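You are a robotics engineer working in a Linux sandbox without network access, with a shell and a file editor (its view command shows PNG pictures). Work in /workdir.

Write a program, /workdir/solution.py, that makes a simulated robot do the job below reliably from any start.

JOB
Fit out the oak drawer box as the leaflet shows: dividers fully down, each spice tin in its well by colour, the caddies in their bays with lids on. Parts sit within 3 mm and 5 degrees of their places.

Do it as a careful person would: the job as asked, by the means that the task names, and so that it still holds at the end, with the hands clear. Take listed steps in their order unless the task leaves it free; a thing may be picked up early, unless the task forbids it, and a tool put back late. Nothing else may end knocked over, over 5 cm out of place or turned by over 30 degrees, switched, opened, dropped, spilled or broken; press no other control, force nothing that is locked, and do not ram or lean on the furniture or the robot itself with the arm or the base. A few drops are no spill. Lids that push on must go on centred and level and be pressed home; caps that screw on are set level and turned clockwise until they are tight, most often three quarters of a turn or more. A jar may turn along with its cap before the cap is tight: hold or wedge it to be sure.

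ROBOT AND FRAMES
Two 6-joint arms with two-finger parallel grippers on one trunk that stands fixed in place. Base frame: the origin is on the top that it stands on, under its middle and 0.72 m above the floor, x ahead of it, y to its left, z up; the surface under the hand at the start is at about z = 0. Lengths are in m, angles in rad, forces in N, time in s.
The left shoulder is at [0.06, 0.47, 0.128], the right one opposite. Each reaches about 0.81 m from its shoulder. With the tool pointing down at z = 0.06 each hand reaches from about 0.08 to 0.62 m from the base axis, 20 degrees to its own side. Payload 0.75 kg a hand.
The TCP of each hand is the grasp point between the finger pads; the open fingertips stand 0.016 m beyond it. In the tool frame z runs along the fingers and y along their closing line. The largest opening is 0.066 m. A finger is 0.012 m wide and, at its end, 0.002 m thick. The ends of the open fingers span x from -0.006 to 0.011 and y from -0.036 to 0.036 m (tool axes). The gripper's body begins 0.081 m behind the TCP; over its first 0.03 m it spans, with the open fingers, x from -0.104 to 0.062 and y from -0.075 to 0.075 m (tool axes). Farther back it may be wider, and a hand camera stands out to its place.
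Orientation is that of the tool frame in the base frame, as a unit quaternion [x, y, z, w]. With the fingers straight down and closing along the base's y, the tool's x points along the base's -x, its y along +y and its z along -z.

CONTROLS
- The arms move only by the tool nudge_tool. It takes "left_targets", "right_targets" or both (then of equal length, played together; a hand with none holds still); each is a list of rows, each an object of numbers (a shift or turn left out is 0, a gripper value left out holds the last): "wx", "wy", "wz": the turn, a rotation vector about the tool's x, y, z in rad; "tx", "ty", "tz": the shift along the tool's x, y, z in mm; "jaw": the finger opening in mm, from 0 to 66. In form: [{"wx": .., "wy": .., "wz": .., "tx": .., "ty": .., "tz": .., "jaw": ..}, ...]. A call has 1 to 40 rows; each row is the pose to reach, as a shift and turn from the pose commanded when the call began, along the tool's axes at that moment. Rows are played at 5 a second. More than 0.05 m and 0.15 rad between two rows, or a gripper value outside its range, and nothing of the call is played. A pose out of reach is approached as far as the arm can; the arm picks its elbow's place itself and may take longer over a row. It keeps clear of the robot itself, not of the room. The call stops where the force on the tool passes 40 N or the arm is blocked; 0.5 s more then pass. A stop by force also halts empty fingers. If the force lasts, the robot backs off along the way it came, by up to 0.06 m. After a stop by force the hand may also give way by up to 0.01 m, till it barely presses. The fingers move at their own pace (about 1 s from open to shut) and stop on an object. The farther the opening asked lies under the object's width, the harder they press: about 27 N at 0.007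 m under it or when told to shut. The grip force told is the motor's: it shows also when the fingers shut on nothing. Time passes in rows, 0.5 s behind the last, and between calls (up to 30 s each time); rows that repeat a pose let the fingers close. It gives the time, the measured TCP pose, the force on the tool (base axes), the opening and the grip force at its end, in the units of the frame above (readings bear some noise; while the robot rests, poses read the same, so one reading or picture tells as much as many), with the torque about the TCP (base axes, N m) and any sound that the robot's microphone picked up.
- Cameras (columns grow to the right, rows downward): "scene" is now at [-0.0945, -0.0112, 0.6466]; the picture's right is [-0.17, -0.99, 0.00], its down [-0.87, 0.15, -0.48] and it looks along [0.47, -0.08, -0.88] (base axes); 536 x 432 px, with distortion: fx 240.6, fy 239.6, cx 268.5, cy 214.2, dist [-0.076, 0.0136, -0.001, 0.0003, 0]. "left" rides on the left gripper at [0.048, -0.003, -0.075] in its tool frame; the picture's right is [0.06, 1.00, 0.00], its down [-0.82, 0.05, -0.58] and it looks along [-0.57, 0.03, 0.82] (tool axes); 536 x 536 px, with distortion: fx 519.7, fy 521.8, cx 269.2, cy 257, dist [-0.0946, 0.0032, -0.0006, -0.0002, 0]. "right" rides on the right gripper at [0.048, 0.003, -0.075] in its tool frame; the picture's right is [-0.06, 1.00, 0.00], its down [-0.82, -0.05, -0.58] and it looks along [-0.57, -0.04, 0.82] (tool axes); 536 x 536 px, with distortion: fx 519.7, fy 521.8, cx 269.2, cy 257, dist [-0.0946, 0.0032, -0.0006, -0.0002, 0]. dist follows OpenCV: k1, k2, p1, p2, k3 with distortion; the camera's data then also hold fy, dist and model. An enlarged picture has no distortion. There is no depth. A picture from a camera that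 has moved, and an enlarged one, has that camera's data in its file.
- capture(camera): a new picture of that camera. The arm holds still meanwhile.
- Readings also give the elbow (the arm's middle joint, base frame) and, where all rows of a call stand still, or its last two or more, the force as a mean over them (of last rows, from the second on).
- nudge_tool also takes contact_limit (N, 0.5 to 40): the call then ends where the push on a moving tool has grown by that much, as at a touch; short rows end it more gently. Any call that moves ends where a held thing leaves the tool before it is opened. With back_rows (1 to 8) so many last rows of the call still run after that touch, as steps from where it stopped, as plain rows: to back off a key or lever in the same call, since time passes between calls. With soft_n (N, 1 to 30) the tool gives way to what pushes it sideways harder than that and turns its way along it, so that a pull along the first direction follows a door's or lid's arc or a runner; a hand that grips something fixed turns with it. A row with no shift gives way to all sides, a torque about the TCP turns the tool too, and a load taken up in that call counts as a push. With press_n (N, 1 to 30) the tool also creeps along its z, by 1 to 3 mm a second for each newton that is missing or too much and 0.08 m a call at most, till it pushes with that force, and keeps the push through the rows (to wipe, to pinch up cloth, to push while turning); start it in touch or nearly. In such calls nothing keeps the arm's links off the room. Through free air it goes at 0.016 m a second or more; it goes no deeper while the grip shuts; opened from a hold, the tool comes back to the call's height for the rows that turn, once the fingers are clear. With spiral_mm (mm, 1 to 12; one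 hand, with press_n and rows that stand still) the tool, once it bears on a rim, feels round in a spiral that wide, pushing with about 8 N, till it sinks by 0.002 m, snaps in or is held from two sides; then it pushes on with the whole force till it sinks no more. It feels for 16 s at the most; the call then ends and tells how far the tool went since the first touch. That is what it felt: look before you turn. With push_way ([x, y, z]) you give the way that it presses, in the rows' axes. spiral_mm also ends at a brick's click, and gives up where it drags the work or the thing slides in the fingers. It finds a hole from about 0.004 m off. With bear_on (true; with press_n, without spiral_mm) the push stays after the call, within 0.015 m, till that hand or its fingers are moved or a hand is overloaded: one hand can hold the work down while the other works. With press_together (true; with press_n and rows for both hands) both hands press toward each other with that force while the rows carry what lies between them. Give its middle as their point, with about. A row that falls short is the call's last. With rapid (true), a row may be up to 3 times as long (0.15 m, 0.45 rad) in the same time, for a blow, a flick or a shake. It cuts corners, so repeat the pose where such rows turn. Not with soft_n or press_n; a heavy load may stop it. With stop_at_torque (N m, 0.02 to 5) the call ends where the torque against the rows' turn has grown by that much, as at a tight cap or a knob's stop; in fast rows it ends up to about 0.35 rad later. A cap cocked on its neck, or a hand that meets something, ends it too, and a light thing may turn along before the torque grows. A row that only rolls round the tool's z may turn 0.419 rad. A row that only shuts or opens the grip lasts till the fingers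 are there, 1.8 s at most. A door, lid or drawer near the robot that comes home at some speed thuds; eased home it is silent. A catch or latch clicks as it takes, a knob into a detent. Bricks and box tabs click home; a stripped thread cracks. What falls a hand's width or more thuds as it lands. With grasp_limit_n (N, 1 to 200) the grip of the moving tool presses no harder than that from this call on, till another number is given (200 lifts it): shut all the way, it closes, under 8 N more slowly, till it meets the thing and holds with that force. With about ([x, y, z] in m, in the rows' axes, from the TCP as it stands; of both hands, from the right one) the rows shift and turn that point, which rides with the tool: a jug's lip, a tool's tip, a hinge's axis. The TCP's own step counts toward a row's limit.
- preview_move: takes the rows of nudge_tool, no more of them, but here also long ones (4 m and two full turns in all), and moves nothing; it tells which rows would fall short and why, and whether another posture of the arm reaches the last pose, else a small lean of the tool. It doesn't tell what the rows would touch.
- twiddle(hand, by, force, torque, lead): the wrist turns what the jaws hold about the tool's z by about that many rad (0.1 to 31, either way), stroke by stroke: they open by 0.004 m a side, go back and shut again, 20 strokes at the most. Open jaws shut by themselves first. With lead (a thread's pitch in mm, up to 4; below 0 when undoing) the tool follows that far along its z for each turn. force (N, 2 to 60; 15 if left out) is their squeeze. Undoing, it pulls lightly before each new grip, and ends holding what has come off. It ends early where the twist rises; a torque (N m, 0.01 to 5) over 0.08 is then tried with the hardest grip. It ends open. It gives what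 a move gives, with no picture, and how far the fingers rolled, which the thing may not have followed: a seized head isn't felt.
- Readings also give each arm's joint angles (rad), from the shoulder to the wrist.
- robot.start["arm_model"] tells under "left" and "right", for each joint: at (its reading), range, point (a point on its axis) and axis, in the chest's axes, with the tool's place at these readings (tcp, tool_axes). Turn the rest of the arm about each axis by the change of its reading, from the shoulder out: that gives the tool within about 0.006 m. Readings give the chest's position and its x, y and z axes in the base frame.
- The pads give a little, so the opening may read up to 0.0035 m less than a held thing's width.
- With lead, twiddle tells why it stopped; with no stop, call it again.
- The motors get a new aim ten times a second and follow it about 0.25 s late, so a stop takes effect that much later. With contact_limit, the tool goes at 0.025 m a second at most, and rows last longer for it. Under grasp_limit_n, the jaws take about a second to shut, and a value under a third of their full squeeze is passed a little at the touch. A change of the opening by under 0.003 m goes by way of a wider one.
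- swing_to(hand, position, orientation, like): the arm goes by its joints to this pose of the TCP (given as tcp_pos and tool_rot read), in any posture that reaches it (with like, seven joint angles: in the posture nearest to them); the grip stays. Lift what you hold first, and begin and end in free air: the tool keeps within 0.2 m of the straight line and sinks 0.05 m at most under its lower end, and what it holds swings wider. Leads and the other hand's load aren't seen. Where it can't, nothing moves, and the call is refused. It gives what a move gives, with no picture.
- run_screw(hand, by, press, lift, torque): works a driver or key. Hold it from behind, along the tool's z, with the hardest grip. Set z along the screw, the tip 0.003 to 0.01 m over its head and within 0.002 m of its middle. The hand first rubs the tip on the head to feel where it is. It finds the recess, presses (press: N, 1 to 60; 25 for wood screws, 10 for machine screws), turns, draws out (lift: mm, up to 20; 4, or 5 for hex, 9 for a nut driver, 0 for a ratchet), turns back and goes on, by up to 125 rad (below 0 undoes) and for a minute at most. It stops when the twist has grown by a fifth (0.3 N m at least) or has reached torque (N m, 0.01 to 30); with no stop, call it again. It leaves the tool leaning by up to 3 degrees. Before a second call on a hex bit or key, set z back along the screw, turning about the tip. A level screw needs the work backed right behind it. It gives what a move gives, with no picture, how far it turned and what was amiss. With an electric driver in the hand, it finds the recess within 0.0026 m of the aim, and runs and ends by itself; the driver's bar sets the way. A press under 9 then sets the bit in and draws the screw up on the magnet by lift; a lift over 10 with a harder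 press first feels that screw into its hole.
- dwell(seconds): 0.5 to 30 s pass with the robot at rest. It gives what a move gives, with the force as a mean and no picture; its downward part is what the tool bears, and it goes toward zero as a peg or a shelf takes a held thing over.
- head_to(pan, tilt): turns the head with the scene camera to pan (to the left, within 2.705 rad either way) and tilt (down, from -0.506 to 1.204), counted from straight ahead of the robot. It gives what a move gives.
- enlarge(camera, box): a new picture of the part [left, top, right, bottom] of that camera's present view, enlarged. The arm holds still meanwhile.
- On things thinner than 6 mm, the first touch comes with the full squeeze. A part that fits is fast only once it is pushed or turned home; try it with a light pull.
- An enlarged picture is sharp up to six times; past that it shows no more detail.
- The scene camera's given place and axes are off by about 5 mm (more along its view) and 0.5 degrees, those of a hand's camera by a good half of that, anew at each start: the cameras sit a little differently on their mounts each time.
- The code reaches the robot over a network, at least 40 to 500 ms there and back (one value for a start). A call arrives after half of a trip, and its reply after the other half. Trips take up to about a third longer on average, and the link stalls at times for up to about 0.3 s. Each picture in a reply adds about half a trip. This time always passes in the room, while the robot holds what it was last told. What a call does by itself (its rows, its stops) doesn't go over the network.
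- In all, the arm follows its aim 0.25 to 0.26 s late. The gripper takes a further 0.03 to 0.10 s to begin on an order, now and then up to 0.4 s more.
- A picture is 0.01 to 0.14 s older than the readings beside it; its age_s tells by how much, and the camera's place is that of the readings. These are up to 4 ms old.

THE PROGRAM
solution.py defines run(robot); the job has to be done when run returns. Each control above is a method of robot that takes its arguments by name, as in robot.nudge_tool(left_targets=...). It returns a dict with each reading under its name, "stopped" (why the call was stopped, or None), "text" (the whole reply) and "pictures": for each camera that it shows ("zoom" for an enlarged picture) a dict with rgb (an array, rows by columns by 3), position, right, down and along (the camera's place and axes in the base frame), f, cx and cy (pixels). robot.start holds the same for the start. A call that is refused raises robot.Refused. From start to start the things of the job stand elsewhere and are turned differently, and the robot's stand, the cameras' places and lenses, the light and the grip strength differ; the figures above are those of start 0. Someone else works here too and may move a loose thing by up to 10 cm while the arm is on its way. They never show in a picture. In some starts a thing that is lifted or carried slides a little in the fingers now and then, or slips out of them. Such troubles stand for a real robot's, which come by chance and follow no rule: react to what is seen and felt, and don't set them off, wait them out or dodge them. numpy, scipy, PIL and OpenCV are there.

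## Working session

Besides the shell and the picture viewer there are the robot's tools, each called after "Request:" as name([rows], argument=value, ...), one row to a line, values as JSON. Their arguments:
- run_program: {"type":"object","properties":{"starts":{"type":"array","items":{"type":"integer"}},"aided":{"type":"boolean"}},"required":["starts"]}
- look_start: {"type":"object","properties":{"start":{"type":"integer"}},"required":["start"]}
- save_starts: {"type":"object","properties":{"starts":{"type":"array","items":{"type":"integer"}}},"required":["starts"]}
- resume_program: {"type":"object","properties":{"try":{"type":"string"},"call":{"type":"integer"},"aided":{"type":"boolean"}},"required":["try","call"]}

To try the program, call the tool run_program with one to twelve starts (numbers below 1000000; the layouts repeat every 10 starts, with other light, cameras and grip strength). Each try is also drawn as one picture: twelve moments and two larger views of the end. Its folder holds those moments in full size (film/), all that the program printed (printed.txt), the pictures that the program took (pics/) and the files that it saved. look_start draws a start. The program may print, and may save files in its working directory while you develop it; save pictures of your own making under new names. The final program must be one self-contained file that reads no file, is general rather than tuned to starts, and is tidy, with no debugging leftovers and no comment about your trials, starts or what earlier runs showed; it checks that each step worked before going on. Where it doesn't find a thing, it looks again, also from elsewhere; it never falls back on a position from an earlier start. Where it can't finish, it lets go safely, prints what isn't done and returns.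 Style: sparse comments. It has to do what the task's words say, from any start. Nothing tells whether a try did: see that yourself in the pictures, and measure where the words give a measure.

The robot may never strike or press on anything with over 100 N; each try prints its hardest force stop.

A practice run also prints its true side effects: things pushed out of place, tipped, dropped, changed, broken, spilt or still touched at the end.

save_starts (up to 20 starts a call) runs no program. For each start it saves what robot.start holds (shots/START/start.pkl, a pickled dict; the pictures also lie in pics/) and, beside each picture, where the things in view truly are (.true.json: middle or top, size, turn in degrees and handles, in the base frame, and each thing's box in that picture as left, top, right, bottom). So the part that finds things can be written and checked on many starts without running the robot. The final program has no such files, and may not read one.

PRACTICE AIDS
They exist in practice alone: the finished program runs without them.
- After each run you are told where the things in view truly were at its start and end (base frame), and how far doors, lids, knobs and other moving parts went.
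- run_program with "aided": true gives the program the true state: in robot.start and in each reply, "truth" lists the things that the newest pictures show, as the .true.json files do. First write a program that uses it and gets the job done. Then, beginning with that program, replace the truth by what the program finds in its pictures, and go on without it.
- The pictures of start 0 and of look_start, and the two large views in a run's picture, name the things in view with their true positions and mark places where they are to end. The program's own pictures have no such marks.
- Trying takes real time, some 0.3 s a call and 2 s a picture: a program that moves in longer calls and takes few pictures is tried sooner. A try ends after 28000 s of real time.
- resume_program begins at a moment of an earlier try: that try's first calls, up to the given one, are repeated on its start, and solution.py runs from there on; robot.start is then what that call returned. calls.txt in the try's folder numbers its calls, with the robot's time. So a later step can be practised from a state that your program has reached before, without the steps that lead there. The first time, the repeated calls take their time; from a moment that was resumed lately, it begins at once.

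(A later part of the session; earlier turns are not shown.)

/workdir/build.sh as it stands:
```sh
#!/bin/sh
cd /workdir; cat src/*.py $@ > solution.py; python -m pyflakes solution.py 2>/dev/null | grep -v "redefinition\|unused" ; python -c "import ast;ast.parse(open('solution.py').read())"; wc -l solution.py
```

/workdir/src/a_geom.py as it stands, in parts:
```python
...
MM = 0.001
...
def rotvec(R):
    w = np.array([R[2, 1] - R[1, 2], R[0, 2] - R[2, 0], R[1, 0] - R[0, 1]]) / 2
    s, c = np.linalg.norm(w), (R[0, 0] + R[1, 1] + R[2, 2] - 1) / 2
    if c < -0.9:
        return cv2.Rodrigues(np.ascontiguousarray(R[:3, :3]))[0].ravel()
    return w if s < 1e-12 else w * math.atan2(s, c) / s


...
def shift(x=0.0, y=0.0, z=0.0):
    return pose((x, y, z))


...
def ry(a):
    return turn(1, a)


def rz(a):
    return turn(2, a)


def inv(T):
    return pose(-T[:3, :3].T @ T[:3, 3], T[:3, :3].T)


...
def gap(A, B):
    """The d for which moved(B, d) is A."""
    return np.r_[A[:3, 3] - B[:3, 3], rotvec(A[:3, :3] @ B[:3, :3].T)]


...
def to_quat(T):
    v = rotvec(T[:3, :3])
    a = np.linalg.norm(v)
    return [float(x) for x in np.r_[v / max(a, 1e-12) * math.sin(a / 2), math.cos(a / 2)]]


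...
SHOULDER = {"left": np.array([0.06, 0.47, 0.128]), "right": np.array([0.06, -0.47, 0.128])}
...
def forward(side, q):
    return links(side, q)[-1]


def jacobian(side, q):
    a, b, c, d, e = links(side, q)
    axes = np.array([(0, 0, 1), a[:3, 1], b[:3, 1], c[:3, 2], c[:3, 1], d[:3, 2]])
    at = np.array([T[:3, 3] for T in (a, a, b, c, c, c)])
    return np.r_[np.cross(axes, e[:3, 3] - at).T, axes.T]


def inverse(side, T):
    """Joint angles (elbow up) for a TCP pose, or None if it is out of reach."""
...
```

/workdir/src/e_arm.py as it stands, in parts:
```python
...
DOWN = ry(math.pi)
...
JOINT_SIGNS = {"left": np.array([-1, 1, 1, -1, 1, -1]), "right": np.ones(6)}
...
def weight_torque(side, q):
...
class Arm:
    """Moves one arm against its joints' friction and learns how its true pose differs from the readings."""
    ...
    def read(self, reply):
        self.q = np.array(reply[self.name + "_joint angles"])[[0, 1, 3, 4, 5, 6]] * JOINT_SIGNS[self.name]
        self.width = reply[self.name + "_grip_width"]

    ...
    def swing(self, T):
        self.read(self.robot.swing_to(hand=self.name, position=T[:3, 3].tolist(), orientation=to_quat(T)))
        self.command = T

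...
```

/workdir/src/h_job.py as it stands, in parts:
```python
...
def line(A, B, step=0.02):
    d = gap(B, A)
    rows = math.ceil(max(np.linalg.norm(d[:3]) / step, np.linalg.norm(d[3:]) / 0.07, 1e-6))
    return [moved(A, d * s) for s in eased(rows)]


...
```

View /workdir/tmp/a.png

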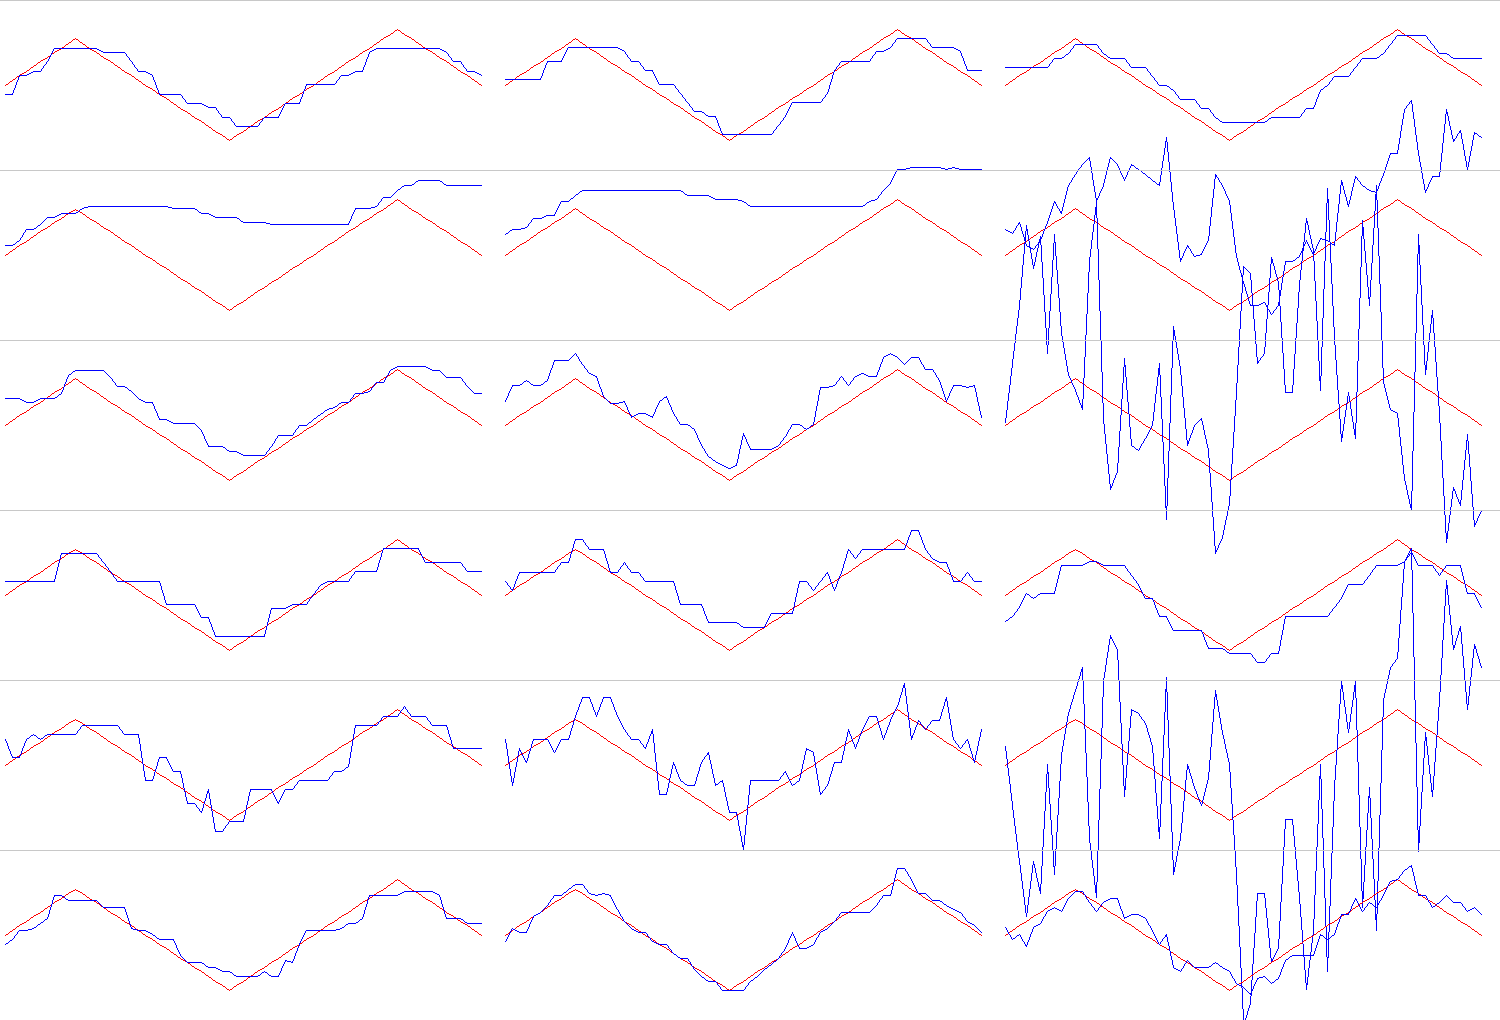

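```bash
cd /workdir && cat > tmp/t18.py <<'E'
exec(open('/workdir/pre.py').read())
np.set_printoptions(precision=1,suppress=True,linewidth=200)
for s in (4,5):
  D=pickle.load(open(f'runs/010_start{s}/id.pkl','rb')); n=len(D)//3
  for p in range(3):
    d=D[p*n:(p+1)*n]; side=d[0][0]
    C=np.array([x[2][-1] for x in d]); Q=np.array([x[3] for x in d]); W=np.array([np.r_[x[5],x[6]] for x in d]); tag=np.array([x[1] for x in d])
    T=np.array([jacobian(side,q).T@w for q,w in zip(Q,W)]); E=(C-Q)*1e3
    print(s,p,'g',weight_torque(side,Q[0]),'fk-tcp',np.mean([forward(side,q)[:3,3]-x[4] for q,x in zip(Q,d)],0)*1e3,np.std([forward(side,q)[:3,3]-x[4] for q,x in zip(Q,d)],0)*1e3)
    if p<2:
      o=[]
      for j in range(6):
        k=np.polyfit(E[:,j],T[:,j],1); o.append('kp%.0f r%.2f'%(-k[0]*1e3,np.std(T[:,j]-np.polyval(k,E[:,j]))))
      print('   ',o)
    for t in('stair','rand','dith'):
        G=np.array([gap(forward(side,q),forward(side,c)) for q,c in zip(Q[tag==t],C[tag==t])])*1e3
        print('   ',t,'E',E[tag==t].mean(0),E[tag==t].std(0),'cart sd',G.std(0))
    if p<2:
      dq=np.diff(Q,axis=0,prepend=Q[:1])*1e3
      print('    rand up/down',[ '%.1f~%.1f/%.1f~%.1f'%(E[u,j].mean(),E[u,j].std(),E[v,j].mean(),E[v,j].std()) for j in range(6) for u,v in[((tag=='rand')&(dq[:,j]>1.5),(tag=='rand')&(dq[:,j]<-1.5))]])
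E
python tmp/t18.py
```

```text
4 0 g [ 0.  -5.5 -3.3  0.   0.   0. ] fk-tcp [-0.1  0.  -0.1] [0.3 0.2 0.3]
    ['kp23 r0.22', 'kp28 r0.42', 'kp92 r0.69', 'kp6 r0.12', 'kp51 r0.47', 'kp1 r0.02']
    stair E [ -0.3 -16.5  -6.4  -0.8  -0.3   0.3] [ 2.2 11.8  4.8  2.1  2.9  3.9] cart sd [ 1.8  0.9  5.8 10.8 11.7  2.5]
    rand E [ -0.1 -16.   -9.   -1.1   0.4   0.6] [ 3.5 11.   7.   3.1  5.1  4.4] cart sd [ 1.7  1.7  4.9 10.1  9.   4.7]
    dith E [  0.1 -20.7  -4.7  -0.6  -0.8   0.2] [2.4 4.2 3.7 1.  2.5 3.1] cart sd [0.9 0.8 2.  3.4 3.2 1.7]
    rand up/down ['2.9~1.8/-2.2~3.1', '-4.0~5.8/-30.9~9.2', '-4.8~5.8/-14.1~5.4', '1.1~2.5/-3.5~2.2', '2.6~5.1/-2.1~3.7', '2.6~4.2/-1.4~4.3']
4 1 g [ 0.  -8.5 -3.7 -0.2 -0.3  0. ] fk-tcp [-0.   0.  -0.1] [0.4 0.2 0.4]
    ['kp43 r0.40', 'kp13 r0.86', 'kp27 r1.33', 'kp13 r0.11', 'kp51 r0.97', 'kp1 r0.02']
    stair E [ -0.2 -22.9  -7.7  -2.1  -1.8  -0.2] [ 2.6 12.8  4.6  2.2  4.3  2.9] cart sd [ 1.5  1.2  8.3 13.   5.5  2.9]
    rand E [ -0.3 -31.1  -4.4  -2.3  -2.3  -0.7] [ 3.1 14.8  9.9  3.5  5.8  4.7] cart sd [ 1.8  1.3  9.2 13.8  7.   4.6]
    dith E [  1.1 -29.1  -5.9  -3.3  -0.7   1.6] [2.3 5.6 7.1 1.6 5.5 3.7] cart sd [1.2 0.7 4.5 6.2 3.3 2.6]
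    rand up/down ['1.6~2.2/-3.0~2.2', '-19.7~15.9/-38.1~12.5', '-2.3~9.2/-5.4~10.1', '-1.0~2.7/-3.5~3.8', '-1.5~6.2/-1.6~5.0', '1.3~4.1/-2.3~4.3']
4 2 g [ 0.  -8.9 -3.3  0.1 -0.1  0. ] fk-tcp [ 0.   0.  -0.1] [0.4 0.2 0.4]
    stair E [ -0.5 -19.2 -18.4   2.5   4.9  -0. ] [ 2.6 17.8 42.   2.6 22.4  5.3] cart sd [ 1.6  0.9  8.  12.5  5.   2.6]
    rand E [ -0.1 -22.1 -22.1   2.8   7.    1.4] [ 3.4 26.8 52.3  3.2 26.6  6. ] cart sd [ 1.8  1.3  8.4 13.8  6.5  4.7]
    dith E [  0.3 -20.1 -17.7   2.1   6.5   1.7] [ 1.4 22.  41.9  1.2 19.5  4. ] cart sd [0.8 0.8 4.5 8.4 2.9 2.6]
5 0 g [ 0.  -5.5 -3.3  0.   0.   0. ] fk-tcp [-0. -0. -0.] [0.3 0.2 0.3]
    ['kp38 r0.20', 'kp26 r0.44', 'kp123 r0.62', 'kp10 r0.11', 'kp34 r0.50', 'kp2 r0.02']
    stair E [  0.  -15.5  -5.5  -0.3  -0.9   0.7] [ 2.1 11.6  4.6  1.6  2.8  3.8] cart sd [ 1.7  0.9  5.6 11.7 11.8  2.7]
    rand E [  0.3 -17.9  -5.2  -0.1  -1.    1.1] [ 3.  11.   6.7  2.7  4.5  4.5] cart sd [ 1.6  1.7  4.7 10.2  8.9  5.1]
    dith E [  1.  -19.5  -5.8  -0.8  -1.5   1.6] [1.3 3.3 4.2 1.6 2.6 1.5] cart sd [0.9 0.8 1.4 3.2 3.7 1.3]
    rand up/down ['2.2~2.6/-1.9~2.0', '-11.0~12.7/-23.8~15.2', '-0.0~5.0/-11.6~4.1', '1.8~2.2/-1.6~2.3', '2.0~4.0/-3.4~3.7', '3.8~3.9/-1.7~3.6']
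5 1 g [ 0.  -8.5 -3.7 -0.2 -0.3  0. ] fk-tcp [-0.   0.  -0.1] [0.4 0.2 0.5]
    ['kp39 r0.42', 'kp16 r0.93', 'kp65 r1.36', 'kp4 r0.12', 'kp54 r1.03', 'kp1 r0.03']
    stair E [  0.1 -23.2  -5.2  -2.7  -3.2   0.2] [ 2.1 13.   4.1  2.5  4.4  2.7] cart sd [ 1.1  1.2  8.4 13.3  6.4  2.2]
    rand E [  0.1 -32.1  -4.9  -1.9  -1.7  -1.5] [ 2.8 14.9  9.   3.2  5.5  4.4] cart sd [ 1.7  1.2  9.6 15.   7.3  4.3]
    dith E [ -0.7 -28.4  -8.1  -2.8   0.5  -1.4] [1.1 4.6 5.9 1.4 3.6 1.9] cart sd [0.7 0.8 4.  6.1 2.9 2.1]
    rand up/down ['2.2~1.8/-2.2~1.5', '-25.2~13.0/-35.8~14.9', '-0.7~6.9/-9.1~9.9', '-0.1~2.5/-3.6~3.2', '-0.0~5.9/-3.1~5.2', '1.0~2.9/-4.2~4.1']
5 2 g [ 0.  -8.9 -3.3  0.1 -0.   0. ] fk-tcp [-0.   0.  -0.1] [0.4 0.2 0.4]
    stair E [  0.2 -68.8  67.9  -0.7 -41.8  -9.4] [ 2.  34.5 59.1  2.3 34.4  7.4] cart sd [ 1.6  1.5  8.3 16.4  7.7  2.8]
    rand E [  1.3 -35.4   2.4  -0.5  -8.3   0.9] [ 2.6 27.9 56.5  3.  28.3  5.9] cart sd [ 1.4  1.2  9.3 15.   6.6  4.3]
    dith E [  1.4 -38.6   2.8  -0.4  -8.4  -0.1] [ 1.2 12.2 33.6  1.5 17.   3. ] cart sd [ 0.7  0.6  7.2 12.3  5.   1.9]
```

```bash
cd /workdir && cat > tmp/id3.py <<'E'


import pickle
def run(robot):
    out=[]; rng=np.random.default_rng(1)
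    arms={s:Arm(robot,s) for s in SHOULDER}
    for a in arms.values(): a.swing(shift(0.2, 1.1 * SHOULDER[a.name][1], 0.26) @ DOWN)
    def go(a,tag,rows,**k):
        r=robot.nudge_tool(**{a.name+'_targets':rows},**k) if rows else robot.dwell(seconds=1); a.read(r)
        out.append((a.name,tag,0,a.q,r[a.name+'_tcp_pos'],r[a.name+'_ft_force'],r[a.name+'_torque'],r['time_s'],r['text']))
    for side,H in (('left',shift(.31,-.11,.14)@rz(-math.pi/2)@DOWN@ry(-.5)),('left',shift(.33,-.043,.14)@rz(0)@DOWN@ry(-.2))):
        a=arms[side]; a.swing(H); q0=inverse(side,H); print(q0.round(2))
        for i in range(8): go(a,'dwell',None)
        for i in range(24): go(a,'zero1',[dict(tx=0)])
        for i in range(24): go(a,'zero6',[dict(tx=0)]*6)
        for i in range(24): go(a,'tiny',[dict(tx=.01)])
        for i in range(24): go(a,'tiny6',[dict(tx=.01)]*6)
        for i in range(24): go(a,'limit',[dict(tx=.01)],contact_limit=30)
        for i in range(24): go(a,'rapid',[dict(tx=.01)],rapid=True)
        for i in range(24): go(a,'soft',[dict(tx=.01)],soft_n=30)
        for i in range(12): a.swing(H); go(a,'swing',None)
        a.swing(shift(0.2, 1.1 * SHOULDER[a.name][1], 0.26) @ DOWN)
    np.set_printoptions(precision=1,suppress=True,linewidth=200)
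    n=len(out)//2
    for d in(out[:n],out[n:]):
        for t in dict.fromkeys(x[1] for x in d):
            Q=np.array([x[3] for x in d if x[1]==t]); G=np.array([gap(forward('left',q),forward('left',Q[0])) for q in Q])
            print(t,Q.std(0)*1e3,G.std(0)*1e3,np.round((Q[:14,2]-Q[0,2])*1e3).astype(int))
E
./build.sh tmp/id3.py
```

```text
1736 solution.py
```

Request:
run_program(starts=[4], aided=true)

```text
start 4: the program ran to its end; ended at 489 s after 406 calls; force stops 0; side effects: none; picture: runs/011_start4/film.png
truly, at the start (base frame, m): oak drawer box middle [0.314, -0.133, 0.039], turned -1.0 degrees; dark grooved divider middle [0.355, 0.095, 0.026], turned -90.0 degrees; twin slot divider middle [0.355, 0.135, 0.026], turned 0.0 degrees; cross divider middle [0.355, 0.215, 0.026], turned -90.0 degrees; cross divider middle [0.355, 0.175, 0.026], turned -90.0 degrees; dark spice rack middle [0.355, -0.335, 0.011], turned -90.0 degrees; red paprika tin middle [0.394, -0.416, 0.03], turned -173.0 degrees; yellow turmeric tin middle [0.117, -0.355, 0.03], turned -90.0 degrees; green oregano tin middle [0.228, -0.444, 0.03], turned 81.0 degrees; white salt tin middle [0.302, -0.556, 0.03], turned 68.0 degrees; black pepper tin middle [0.187, -0.376, 0.03], turned -43.0 degrees; oak caddy middle [0.56, 0.291, 0.027], turned -136.0 degrees; caddy lid middle [0.448, -0.486, 0.013], turned -86.0 degrees; oak caddy middle [0.406, 0.321, 0.027], turned 55.0 degrees; caddy lid middle [0.438, -0.621, 0.013], turned -91.0 degrees; oak caddy middle [0.203, 0.381, 0.027], turned 146.0 degrees
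truly, at the end (base frame, m): oak drawer box middle [0.314, -0.133, 0.039], turned -1.0 degrees; dark grooved divider middle [0.355, 0.095, 0.026], turned -90.0 degrees; twin slot divider middle [0.355, 0.135, 0.026], turned 0.0 degrees; cross divider middle [0.355, 0.215, 0.026], turned -90.0 degrees; cross divider middle [0.355, 0.175, 0.026], turned -90.0 degrees; dark spice rack middle [0.355, -0.335, 0.011], turned -90.0 degrees; red paprika tin middle [0.394, -0.416, 0.03], turned -173.0 degrees; yellow turmeric tin middle [0.117, -0.355, 0.03], turned -90.0 degrees; green oregano tin middle [0.228, -0.444, 0.03], turned 81.0 degrees; white salt tin middle [0.302, -0.556, 0.03], turned 68.0 degrees; black pepper tin middle [0.187, -0.376, 0.03], turned -43.0 degrees; oak caddy middle [0.56, 0.291, 0.027], turned -136.0 degrees; caddy lid middle [0.448, -0.486, 0.013], turned -86.0 degrees; oak caddy middle [0.406, 0.321, 0.027], turned 55.0 degrees; caddy lid middle [0.438, -0.621, 0.013], turned -91.0 degrees; oak caddy middle [0.203, 0.381, 0.027], turned 146.0 degrees
[-1.09  0.73  0.82 -0.24  1.14  0.53]
[-1.15  0.88  0.49  0.18  1.69 -1.12]
dwell [0.  0.9 1.9 0.  1.  0. ] [0.2 0.4 0.6 2.  1.  0.2] [ 0 -1 -3 -3 -5 -5 -5 -5]
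zero1 [0.  1.1 0.  0.  0.  1. ] [0.  0.  0.7 1.  0.4 0.9] [0 0 0 0 0 0 0 0 0 0 0 0 0 0]
zero6 [0.  1.5 0.  0.9 0.  0. ] [0.1 0.1 0.9 1.1 1.3 0. ] [0 0 0 0 0 0 0 0 0 0 0 0 0 0]
tiny [0. 0. 0. 0. 0. 0.] [0. 0. 0. 0. 0. 0.] [0 0 0 0 0 0 0 0 0 0 0 0 0 0]
tiny6 [0.  0.5 0.  0.  0.  0. ] [0.  0.  0.3 0.4 0.2 0. ] [0 0 0 0 0 0 0 0 0 0 0 0 0 0]
limit [0. 0. 0. 0. 0. 0.] [0. 0. 0. 0. 0. 0.] [0 0 0 0 0 0 0 0 0 0 0 0 0 0]
rapid [0. 0. 0. 0. 0. 0.] [0. 0. 0. 0. 0. 0.] [0 0 0 0 0 0 0 0 0 0 0 0 0 0]
soft [0. 0. 0. 0. 0. 0.] [0. 0. 0. 0. 0. 0.] [0 0 0 0 0 0 0 0 0 0 0 0 0 0]
swing [0. 0. 0. 0. 0. 0.] [0. 0. 0. 0. 0. 0.] [0 0 0 0 0 0 0 0 0 0 0 0]
dwell [0.  1.3 0.7 1.  0.7 0. ] [0.2 0.2 0.6 1.1 0.9 0.2] [ 0 -2 -2 -2 -2 -2 -2 -2]
zero1 [0.3 1.1 1.  0.  0.  1. ] [0.2 0.2 0.4 0.3 0.1 0.9] [0 0 0 0 0 0 0 0 0 0 0 0 0 0]
zero6 [0.  1.3 0.  0.9 0.  0. ] [0.2 0.1 0.7 1.4 0.7 0.2] [0 0 0 0 0 0 0 0 0 0 0 0 0 0]
tiny [0.  0.5 0.  0.  0.  0. ] [0.  0.  0.3 0.4 0.2 0. ] [0 0 0 0 0 0 0 0 0 0 0 0 0 0]
tiny6 [0. 0. 0. 0. 0. 0.] [0. 0. 0. 0. 0. 0.] [0 0 0 0 0 0 0 0 0 0 0 0 0 0]
limit [0. 0. 0. 0. 0. 0.] [0. 0. 0. 0. 0. 0.] [0 0 0 0 0 0 0 0 0 0 0 0 0 0]
rapid [0. 0. 0. 0. 0. 0.] [0. 0. 0. 0. 0. 0.] [0 0 0 0 0 0 0 0 0 0 0 0 0 0]
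soft [0.  0.  0.  0.  0.  0.9] [0.  0.  0.  0.2 0.  0.9] [0 0 0 0 0 0 0 0 0 0 0 0 0 0]
swing [0. 0. 0. 0. 0. 0.] [0. 0. 0. 0. 0. 0.] [0 0 0 0 0 0 0 0 0 0 0 0]
```

```bash
cd /workdir && cat > tmp/id4.py <<'E'


def run(robot):
    np.set_printoptions(precision=1,suppress=True,linewidth=250)
    arms={s:Arm(robot,s) for s in SHOULDER}
    for a in arms.values(): a.swing(shift(0.2, 1.1 * SHOULDER[a.name][1], 0.26) @ DOWN)
    a=arms['left']; H=shift(.33,-.04,.14)@rz(0)@DOWN@ry(-.2); q0=inverse('left',H); print(q0*1e3)
    def go(Ts):
        rows=[]
        for T in Ts:
            D=inv(a.command)@T; rows.append(dict(zip(("wx","wy","wz","tx","ty","tz"),np.r_[rotvec(D[:3,:3]),D[:3,3]/MM].tolist())))
        r=robot.nudge_tool(left_targets=rows); a.read(r); a.command=T; return (a.q-inverse('left',T))*1e3,r['time_s']
    def sw(T,like):
        q=inverse('left',T)*JOINT_SIGNS['left']
        r=robot.swing_to(hand='left',position=T[:3,3].tolist(),orientation=to_quat(T),**(dict(like=np.insert(q,2,0).tolist()) if like else {})); a.read(r); a.command=T
        return (a.q-inverse('left',T))*1e3,r['time_s']
    def show(n,R): print(n,' '.join('%.0f'%r[0][2] for r in R),'|',np.std([r[0] for r in R],0),'dt %.1f'%np.diff([r[1] for r in R]).mean()); sw(shift(z=.03)@H,1); sw(H,1)
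    sw(H,1)
    show('z2',[go([shift(z=-.002*i)@H]) for i in range(1,17)])
    show('z2x4',[go([shift(z=-.002*i)@H]*4) for i in range(1,17)])
    show('z.3',[go([shift(z=-.0003*i)@H]) for i in range(1,25)])
    show('y.1',[go([shift(y=.0001*i)@H]) for i in range(1,30)])
    show('abab',[go([shift(z=-.002*(i%2))@H]) for i in range(1,17)])
    show('ABAB',[go([shift(z=-.02*(i%2))@H]) for i in range(1,17)])
    show('roll',[go([H@rz(.02*i)]) for i in range(1,17)])
    show('swing',[sw(shift(z=-.002*i)@H,0) for i in range(1,17)])
    show('like',[sw(shift(z=-.002*i)@H,1) for i in range(1,17)])
E
./build.sh tmp/id4.py
```

```text
1735 solution.py
```

Request:
resume_program(try="011_start4", call=2, aided=true)

```text
start 4: the program crashed; ended at 3 s after 0 calls; force stops 0; side effects: none; picture: runs/012_start4/film.png
truly, at the start (base frame, m): oak drawer box middle [0.314, -0.133, 0.039], turned -1.0 degrees; dark grooved divider middle [0.355, 0.095, 0.026], turned -90.0 degrees; twin slot divider middle [0.355, 0.135, 0.026], turned 0.0 degrees; cross divider middle [0.355, 0.215, 0.026], turned -90.0 degrees; cross divider middle [0.355, 0.175, 0.026], turned -90.0 degrees; dark spice rack middle [0.355, -0.335, 0.011], turned -90.0 degrees; red paprika tin middle [0.394, -0.416, 0.03], turned -173.0 degrees; yellow turmeric tin middle [0.117, -0.355, 0.03], turned -90.0 degrees; green oregano tin middle [0.228, -0.444, 0.03], turned 81.0 degrees; white salt tin middle [0.302, -0.556, 0.03], turned 68.0 degrees; black pepper tin middle [0.187, -0.376, 0.03], turned -43.0 degrees; oak caddy middle [0.56, 0.291, 0.027], turned -136.0 degrees; caddy lid middle [0.448, -0.486, 0.013], turned -86.0 degrees; oak caddy middle [0.406, 0.321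, 0.027], turned 55.0 degrees; caddy lid middle [0.438, -0.621, 0.013], turned -91.0 degrees; oak caddy middle [0.203, 0.381, 0.027], turned 146.0 degrees
truly, at the end (base frame, m): oak drawer box middle [0.314, -0.133, 0.039], turned -1.0 degrees; dark grooved divider middle [0.355, 0.095, 0.026], turned -90.0 degrees; twin slot divider middle [0.355, 0.135, 0.026], turned 0.0 degrees; cross divider middle [0.355, 0.215, 0.026], turned -90.0 degrees; cross divider middle [0.355, 0.175, 0.026], turned -90.0 degrees; dark spice rack middle [0.355, -0.335, 0.011], turned -90.0 degrees; red paprika tin middle [0.394, -0.416, 0.03], turned -173.0 degrees; yellow turmeric tin middle [0.117, -0.355, 0.03], turned -90.0 degrees; green oregano tin middle [0.228, -0.444, 0.03], turned 81.0 degrees; white salt tin middle [0.302, -0.556, 0.03], turned 68.0 degrees; black pepper tin middle [0.187, -0.376, 0.03], turned -43.0 degrees; oak caddy middle [0.56, 0.291, 0.027], turned -136.0 degrees; caddy lid middle [0.448, -0.486, 0.013], turned -86.0 degrees; oak caddy middle [0.406, 0.321, 0.027], turned 55.0 degrees; caddy lid middle [0.438, -0.621, 0.013], turned -91.0 degrees; oak caddy middle [0.203, 0.381, 0.027], turned 146.0 degrees
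Traceback (most recent call last):
  File "solution.py", line 1713, in run
    arms={s:Arm(robot,s) for s in SHOULDER}
            ~~~^^^^^^^^^
  File "solution.py", line 785, in __init__
    self.camera, self.wide = HAND_CAMERA[side], Picture(robot.start["pictures"][side])
                                                        ~~~~~~~~~~~~~~~~~~~~~~~^^^^^^
KeyError: 'left'
```

Request:
run_program(starts=[4], aided=true)

```text
start 4: the program crashed; ended at 20 s after 19 calls; force stops 0; side effects: none; picture: runs/013_start4/film.png
truly, at the start (base frame, m): oak drawer box middle [0.314, -0.133, 0.039], turned -1.0 degrees; dark grooved divider middle [0.355, 0.095, 0.026], turned -90.0 degrees; twin slot divider middle [0.355, 0.135, 0.026], turned 0.0 degrees; cross divider middle [0.355, 0.215, 0.026], turned -90.0 degrees; cross divider middle [0.355, 0.175, 0.026], turned -90.0 degrees; dark spice rack middle [0.355, -0.335, 0.011], turned -90.0 degrees; red paprika tin middle [0.394, -0.416, 0.03], turned -173.0 degrees; yellow turmeric tin middle [0.117, -0.355, 0.03], turned -90.0 degrees; green oregano tin middle [0.228, -0.444, 0.03], turned 81.0 degrees; white salt tin middle [0.302, -0.556, 0.03], turned 68.0 degrees; black pepper tin middle [0.187, -0.376, 0.03], turned -43.0 degrees; oak caddy middle [0.56, 0.291, 0.027], turned -136.0 degrees; caddy lid middle [0.448, -0.486, 0.013], turned -86.0 degrees; oak caddy middle [0.406, 0.321, 0.027], turned 55.0 degrees; caddy lid middle [0.438, -0.621, 0.013], turned -91.0 degrees; oak caddy middle [0.203, 0.381, 0.027], turned 146.0 degrees
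truly, at the end (base frame, m): oak drawer box middle [0.314, -0.133, 0.039], turned -1.0 degrees; dark grooved divider middle [0.355, 0.095, 0.026], turned -90.0 degrees; twin slot divider middle [0.355, 0.135, 0.026], turned 0.0 degrees; cross divider middle [0.355, 0.215, 0.026], turned -90.0 degrees; cross divider middle [0.355, 0.175, 0.026], turned -90.0 degrees; dark spice rack middle [0.355, -0.335, 0.011], turned -90.0 degrees; red paprika tin middle [0.394, -0.416, 0.03], turned -173.0 degrees; yellow turmeric tin middle [0.117, -0.355, 0.03], turned -90.0 degrees; green oregano tin middle [0.228, -0.444, 0.03], turned 81.0 degrees; white salt tin middle [0.302, -0.556, 0.03], turned 68.0 degrees; black pepper tin middle [0.187, -0.376, 0.03], turned -43.0 degrees; oak caddy middle [0.56, 0.291, 0.027], turned -136.0 degrees; caddy lid middle [0.448, -0.486, 0.013], turned -86.0 degrees; oak caddy middle [0.406, 0.321, 0.027], turned 55.0 degrees; caddy lid middle [0.438, -0.621, 0.013], turned -91.0 degrees; oak caddy middle [0.203, 0.381, 0.027], turned 146.0 degrees
[-1146.6   849.1   539.5   182.9  1668.  -1121.1]
z2 0 -0 4 11 4 10 6 18 10 0 -2 -9 -7 -4 -8 -0 | [1.  8.7 7.3 1.1 3.5 0.9] dt 0.9
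Traceback (most recent call last):
  File "solution.py", line 1727, in run
    show('z2',[go([shift(z=-.002*i)@H]) for i in range(1,17)])
    ~~~~^^^^^^^^^^^^^^^^^^^^^^^^^^^^^^^^^^^^^^^^^^^^^^^^^^^^^^
  File "solution.py", line 1725, in show
    def show(n,R): print(n,' '.join('%.0f'%r[0][2] for r in R),'|',np.std([r[0] for r in R],0),'dt %.1f'%np.diff([r[1] for r in R]).mean()); sw(shift(z=.03)@H,1); sw(H,1)
                                                                                                                                             ~~^^^^^^^^^^^^^^^^^^
  File "solution.py", line 1722, in sw
    q=inverse('left',T)*JOINT_SIGNS['left']
      ~~~~~~~~~~~~~~~~~^~~~~~~~~~~~~~~~~~~~
TypeError: unsupported operand type(s) for *: 'NoneType' and 'int'
```

```bash
cd /workdir && sed -i 's/sw(shift(z=.03)@H,1)/sw(shift(y=.03)@H,1)/; s/shift(.33,-.04,.14)/shift(.33,-.045,.14)/' tmp/id4.py && ./build.sh tmp/id4.py
```

```text
1735 solution.py
```

Request:
run_program(starts=[4], aided=true)

```text
start 4: the program ran to its end; ended at 184 s after 186 calls; force stops 0; side effects: none; picture: runs/014_start4/film.png
truly, at the start (base frame, m): oak drawer box middle [0.314, -0.133, 0.039], turned -1.0 degrees; dark grooved divider middle [0.355, 0.095, 0.026], turned -90.0 degrees; twin slot divider middle [0.355, 0.135, 0.026], turned 0.0 degrees; cross divider middle [0.355, 0.215, 0.026], turned -90.0 degrees; cross divider middle [0.355, 0.175, 0.026], turned -90.0 degrees; dark spice rack middle [0.355, -0.335, 0.011], turned -90.0 degrees; red paprika tin middle [0.394, -0.416, 0.03], turned -173.0 degrees; yellow turmeric tin middle [0.117, -0.355, 0.03], turned -90.0 degrees; green oregano tin middle [0.228, -0.444, 0.03], turned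 81.0 degrees; white salt tin middle [0.302, -0.556, 0.03], turned 68.0 degrees; black pepper tin middle [0.187, -0.376, 0.03], turned -43.0 degrees; oak caddy middle [0.56, 0.291, 0.027], turned -136.0 degrees; caddy lid middle [0.448, -0.486, 0.013], turned -86.0 degrees; oak caddy middle [0.406, 0.321, 0.027], turned 55.0 degrees; caddy lid middle [0.438, -0.621, 0.013], turned -91.0 degrees; oak caddy middle [0.203, 0.381, 0.027], turned 146.0 degrees
truly, at the end (base frame, m): oak drawer box middle [0.314, -0.133, 0.039], turned -1.0 degrees; dark grooved divider middle [0.355, 0.095, 0.026], turned -90.0 degrees; twin slot divider middle [0.355, 0.135, 0.026], turned 0.0 degrees; cross divider middle [0.355, 0.215, 0.026], turned -90.0 degrees; cross divider middle [0.355, 0.175, 0.026], turned -90.0 degrees; dark spice rack middle [0.355, -0.335, 0.011], turned -90.0 degrees; red paprika tin middle [0.394, -0.416, 0.03], turned -173.0 degrees; yellow turmeric tin middle [0.117, -0.355, 0.03], turned -90.0 degrees; green oregano tin middle [0.228, -0.444, 0.03], turned 81.0 degrees; white salt tin middle [0.302, -0.556, 0.03], turned 68.0 degrees; black pepper tin middle [0.187, -0.376, 0.03], turned -43.0 degrees; oak caddy middle [0.56, 0.291, 0.027], turned -136.0 degrees; caddy lid middle [0.448, -0.486, 0.013], turned -86.0 degrees; oak caddy middle [0.406, 0.321, 0.027], turned 55.0 degrees; caddy lid middle [0.438, -0.621, 0.013], turned -91.0 degrees; oak caddy middle [0.203, 0.381, 0.027], turned 146.0 degrees
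[-1150.3   899.3   443.6   184.3  1713.7 -1116.2]
z2 -19 -36 -4 -7 10 11 20 9 8 -3 -3 -10 -18 -3 2 7 | [ 0.5  8.6 13.5  1.8  7.8  1.5] dt 0.9
z2x4 3 11 1 5 16 11 1 4 -4 3 13 11 3 16 16 8 | [ 1.1 11.3  6.2  0.5  3.7  1.4] dt 1.5
z.3 4 15 14 12 11 4 2 8 6 19 18 15 15 12 17 27 26 22 20 18 14 12 10 8 | [1.  5.9 6.5 0.3 4.3 1.1] dt 0.9
y.1 22 18 16 11 9 -0 -3 -7 -9 9 7 5 8 6 6 4 2 14 12 11 9 7 5 3 2 -0 -0 -2 -4 | [ 0.9 11.3  7.2  0.8  3.5  1.2] dt 0.9
abab 5 1 -2 19 -2 -23 -23 -4 -12 5 -7 -15 -12 10 -9 6 | [ 0.7  7.1 11.4  0.2  6.3  1.5] dt 0.9
ABAB 22 52 24 62 13 59 22 29 -1 19 -6 41 3 31 -8 -1 | [ 0.8 22.5 21.9  0.9 12.3  4.4] dt 0.9
roll 6 -9 31 -15 17 -27 -23 15 15 -1 -9 -1 -15 -9 10 10 | [ 0.3  7.7 15.6  0.9  9.6  3.5] dt 1.0
swing 3 -10 -1 3 -5 -6 -8 -7 1 -6 6 4 1 -2 0 5 | [ 0.7 13.   4.9  0.8  2.6  1.3] dt 0.9
like -0 2 -6 3 5 8 -2 4 -6 -1 -7 -3 -6 -9 2 5 | [ 0.9 11.1  5.   0.5  2.7  0.8] dt 0.9
```

```bash
cd /workdir && cat > tmp/id5.py <<'E'


import pickle
def run(robot):
    out=[]
    arms={s:Arm(robot,s) for s in SHOULDER}
    for a in arms.values(): a.swing(shift(0.2, 1.1 * SHOULDER[a.name][1], 0.26) @ DOWN)
    def go(a,tag,mode,q):
        T=forward(a.name,q)
        if mode=='swing':
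            r=robot.swing_to(hand=a.name,position=T[:3,3].tolist(),orientation=to_quat(T),like=np.insert(q*JOINT_SIGNS[a.name],2,0).tolist())
        else:
            D=inv(a.command)@T; v=np.r_[rotvec(D[:3,:3]),D[:3,3]/MM]
            n=int(min(40,np.linalg.norm(v*[200,200,200,1,1,1])/.4+1))
            r=robot.nudge_tool(**{a.name+'_targets':[dict(zip(("wx","wy","wz","tx","ty","tz"),(v*s).tolist())) for s in ([1]*4 if mode=='rep' else np.arange(1,n+1)/n)]})
        a.read(r); a.command=T
        out.append((a.name,tag,mode,q,a.q,r[a.name+'_tcp_pos'],r[a.name+'_ft_force'],r[a.name+'_torque'],r['time_s']))
    for side,H in (('right',shift(.33,-.17,.14)@DOWN),('left',shift(.31,-.11,.14)@rz(-math.pi/2)@DOWN@ry(-.5))):
        a=arms[side]; a.swing(H); q0=inverse(side,H)
        for mode in('swing','rep','ramp'):
            rng=np.random.default_rng(1)
            for k in list(range(0,10))+list(range(10,-12,-1))+list(range(-12,12))+list(range(12,-1,-1)): go(a,'stair',mode,q0+k*.002*np.array([.5,1.5,1,.5,.5,1]))
            for i in range(50 if mode!='ramp' else 0): go(a,'rand',mode,q0+rng.normal(size=6)*[.006,.022,.014,.006,.008,.01])
        a.swing(shift(0.2, 1.1 * SHOULDER[a.name][1], 0.26) @ DOWN)
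    pickle.dump(out,open('id.pkl','wb'))
E
./build.sh tmp/id5.py
cat > tmp/t18.py <<'E'
exec(open('/workdir/pre.py').read())
D=pickle.load(open('runs/015_start4/id.pkl','rb'))
im=np.full((6*170,2*710,3),255,np.uint8)
for p,side in enumerate(('right','left')):
  for mode,col in(('swing',(255,0,0)),('rep',(0,160,0)),('ramp',(0,0,0))):
    d=[x for x in D if x[0]==side and x[1]=='stair' and x[2]==mode]
    C=np.array([x[3] for x in d]); Q=np.array([x[4] for x in d]); q0=C[0]
    for j in range(6):
        for A,c in((C,(0,0,255)),(Q-[0,.02,0,0,0,0],col)):
            P=np.c_[p*710+5+np.arange(len(d))*10,j*170+85-(A[:,j]-q0[j])*[5600,1900,2800,5600,5600,2800][j]].astype(np.int32)
            cv2.polylines(im,[P],False,c,1)
        cv2.line(im,(0,j*170),(1500,j*170),(200,200,200))
    for tag in('stair','rand'):
      d=[x for x in D if x[0]==side and x[1]==tag and x[2]==mode]
      if not d: continue
      C=np.array([x[3] for x in d]); Q=np.array([x[4] for x in d]); E=(C-Q)*1e3; dq=np.diff(Q,axis=0,prepend=Q[:1])*1e3; m=.5 if tag=='stair' else 2.5
      print(side[0],mode,tag,' '.join('%.1f~%.1f/%.1f~%.1f '%(E[u,j].mean(),E[u,j].std(),E[v,j].mean(),E[v,j].std()) for j in range(6) for u,v in[(dq[:,j]>m,dq[:,j]<-m)]))
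cv2.imwrite('tmp/a.png',im)
E
```

```text
1733 solution.py
```

Request:
run_program(starts=[4], aided=true)

```text
start 4: the program ran to its end; ended at 858 s after 620 calls; force stops 0; side effects: none; picture: runs/015_start4/film.png
truly, at the start (base frame, m): oak drawer box middle [0.314, -0.133, 0.039], turned -1.0 degrees; dark grooved divider middle [0.355, 0.095, 0.026], turned -90.0 degrees; twin slot divider middle [0.355, 0.135, 0.026], turned 0.0 degrees; cross divider middle [0.355, 0.215, 0.026], turned -90.0 degrees; cross divider middle [0.355, 0.175, 0.026], turned -90.0 degrees; dark spice rack middle [0.355, -0.335, 0.011], turned -90.0 degrees; red paprika tin middle [0.394, -0.416, 0.03], turned -173.0 degrees; yellow turmeric tin middle [0.117, -0.355, 0.03], turned -90.0 degrees; green oregano tin middle [0.228, -0.444, 0.03], turned 81.0 degrees; white salt tin middle [0.302, -0.556, 0.03], turned 68.0 degrees; black pepper tin middle [0.187, -0.376, 0.03], turned -43.0 degrees; oak caddy middle [0.56, 0.291, 0.027], turned -136.0 degrees; caddy lid middle [0.448, -0.486, 0.013], turned -86.0 degrees; oak caddy middle [0.406, 0.321, 0.027], turned 55.0 degrees; caddy lid middle [0.438, -0.621, 0.013], turned -91.0 degrees; oak caddy middle [0.203, 0.381, 0.027], turned 146.0 degrees
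truly, at the end (base frame, m): oak drawer box middle [0.314, -0.133, 0.039], turned -1.0 degrees; dark grooved divider middle [0.355, 0.095, 0.026], turned -90.0 degrees; twin slot divider middle [0.355, 0.135, 0.026], turned 0.0 degrees; cross divider middle [0.355, 0.215, 0.026], turned -90.0 degrees; cross divider middle [0.355, 0.175, 0.026], turned -90.0 degrees; dark spice rack middle [0.355, -0.335, 0.011], turned -90.0 degrees; red paprika tin middle [0.394, -0.416, 0.03], turned -173.0 degrees; yellow turmeric tin middle [0.117, -0.355, 0.03], turned -90.0 degrees; green oregano tin middle [0.228, -0.444, 0.03], turned 81.0 degrees; white salt tin middle [0.302, -0.556, 0.03], turned 68.0 degrees; black pepper tin middle [0.187, -0.376, 0.03], turned -43.0 degrees; oak caddy middle [0.56, 0.291, 0.027], turned -136.0 degrees; caddy lid middle [0.448, -0.486, 0.013], turned -86.0 degrees; oak caddy middle [0.406, 0.321, 0.027], turned 55.0 degrees; caddy lid middle [0.438, -0.621, 0.013], turned -91.0 degrees; oak caddy middle [0.203, 0.381, 0.027], turned 146.0 degrees
```

```bash
cd /workdir && rm tmp/a.png; python tmp/t18.py
```

```text
r swing stair 1.7~0.8/-2.1~1.0  -1.4~2.5/-36.8~5.5  -3.9~1.4/-9.2~1.1  -1.5~1.2/-0.5~1.1  2.2~3.3/-1.6~1.9  3.3~2.5/-0.9~2.8 
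r swing rand 2.7~1.3/-3.1~1.3  -1.6~1.8/-39.3~1.4  0.7~2.1/-12.9~2.8  2.3~2.7/-2.4~2.0  3.6~4.3/-3.9~3.5  3.6~3.3/-2.2~2.8 
r rep stair 1.0~0.8/-0.9~1.7  -4.6~3.3/-35.1~5.0  -1.5~1.6/-9.6~3.2  -1.9~1.5/-0.7~1.3  -1.2~2.5/0.1~2.4  1.8~2.6/-0.1~2.2 
r rep rand 3.0~1.5/-1.2~2.3  0.2~2.9/-36.3~1.9  -4.4~3.4/-16.6~2.9  1.0~2.4/-3.3~2.3  5.2~3.4/-0.6~4.2  4.9~2.5/-0.0~4.7 
r ramp stair 1.2~0.9/0.9~1.1  -5.3~2.4/-35.3~3.8  -5.6~2.4/-9.1~2.4  -0.1~1.6/-1.6~1.2  1.1~2.3/3.0~2.7  1.2~2.1/2.1~3.2 
l swing stair 1.8~0.9/-2.4~0.8  -8.6~4.0/-46.2~6.6  -8.4~3.2/-3.7~3.6  -2.3~1.9/-1.6~1.8  -3.7~4.8/0.4~4.4  -0.9~2.6/-2.7~3.2 
l swing rand 3.5~1.1/-3.1~1.2  -15.1~11.1/-49.3~1.9  -4.6~4.7/-9.6~6.0  -1.4~2.8/-4.1~2.3  -1.3~4.4/-3.2~4.6  2.2~3.4/-4.4~3.8 
l rep stair 2.6~1.0/-1.7~1.2  -8.9~3.8/-45.4~7.1  -9.2~6.0/-3.1~5.1  -2.8~2.5/-1.0~2.3  -4.9~5.6/-1.5~5.6  0.1~3.2/-1.1~2.7 
l rep rand 1.8~1.9/-3.1~1.6  -20.1~3.9/-55.2~2.5  6.6~13.0/1.7~9.3  -1.8~1.9/-3.6~3.5  -5.1~6.5/-5.9~5.9  3.1~4.2/-0.2~3.7 
l ramp stair 3.0~1.0/-0.2~1.1  -16.3~5.2/-46.7~8.6  -1.8~5.6/2.3~4.3  -3.2~2.8/-2.4~2.4  -6.5~4.2/-1.3~3.7  1.4~3.0/1.8~3.5 
```

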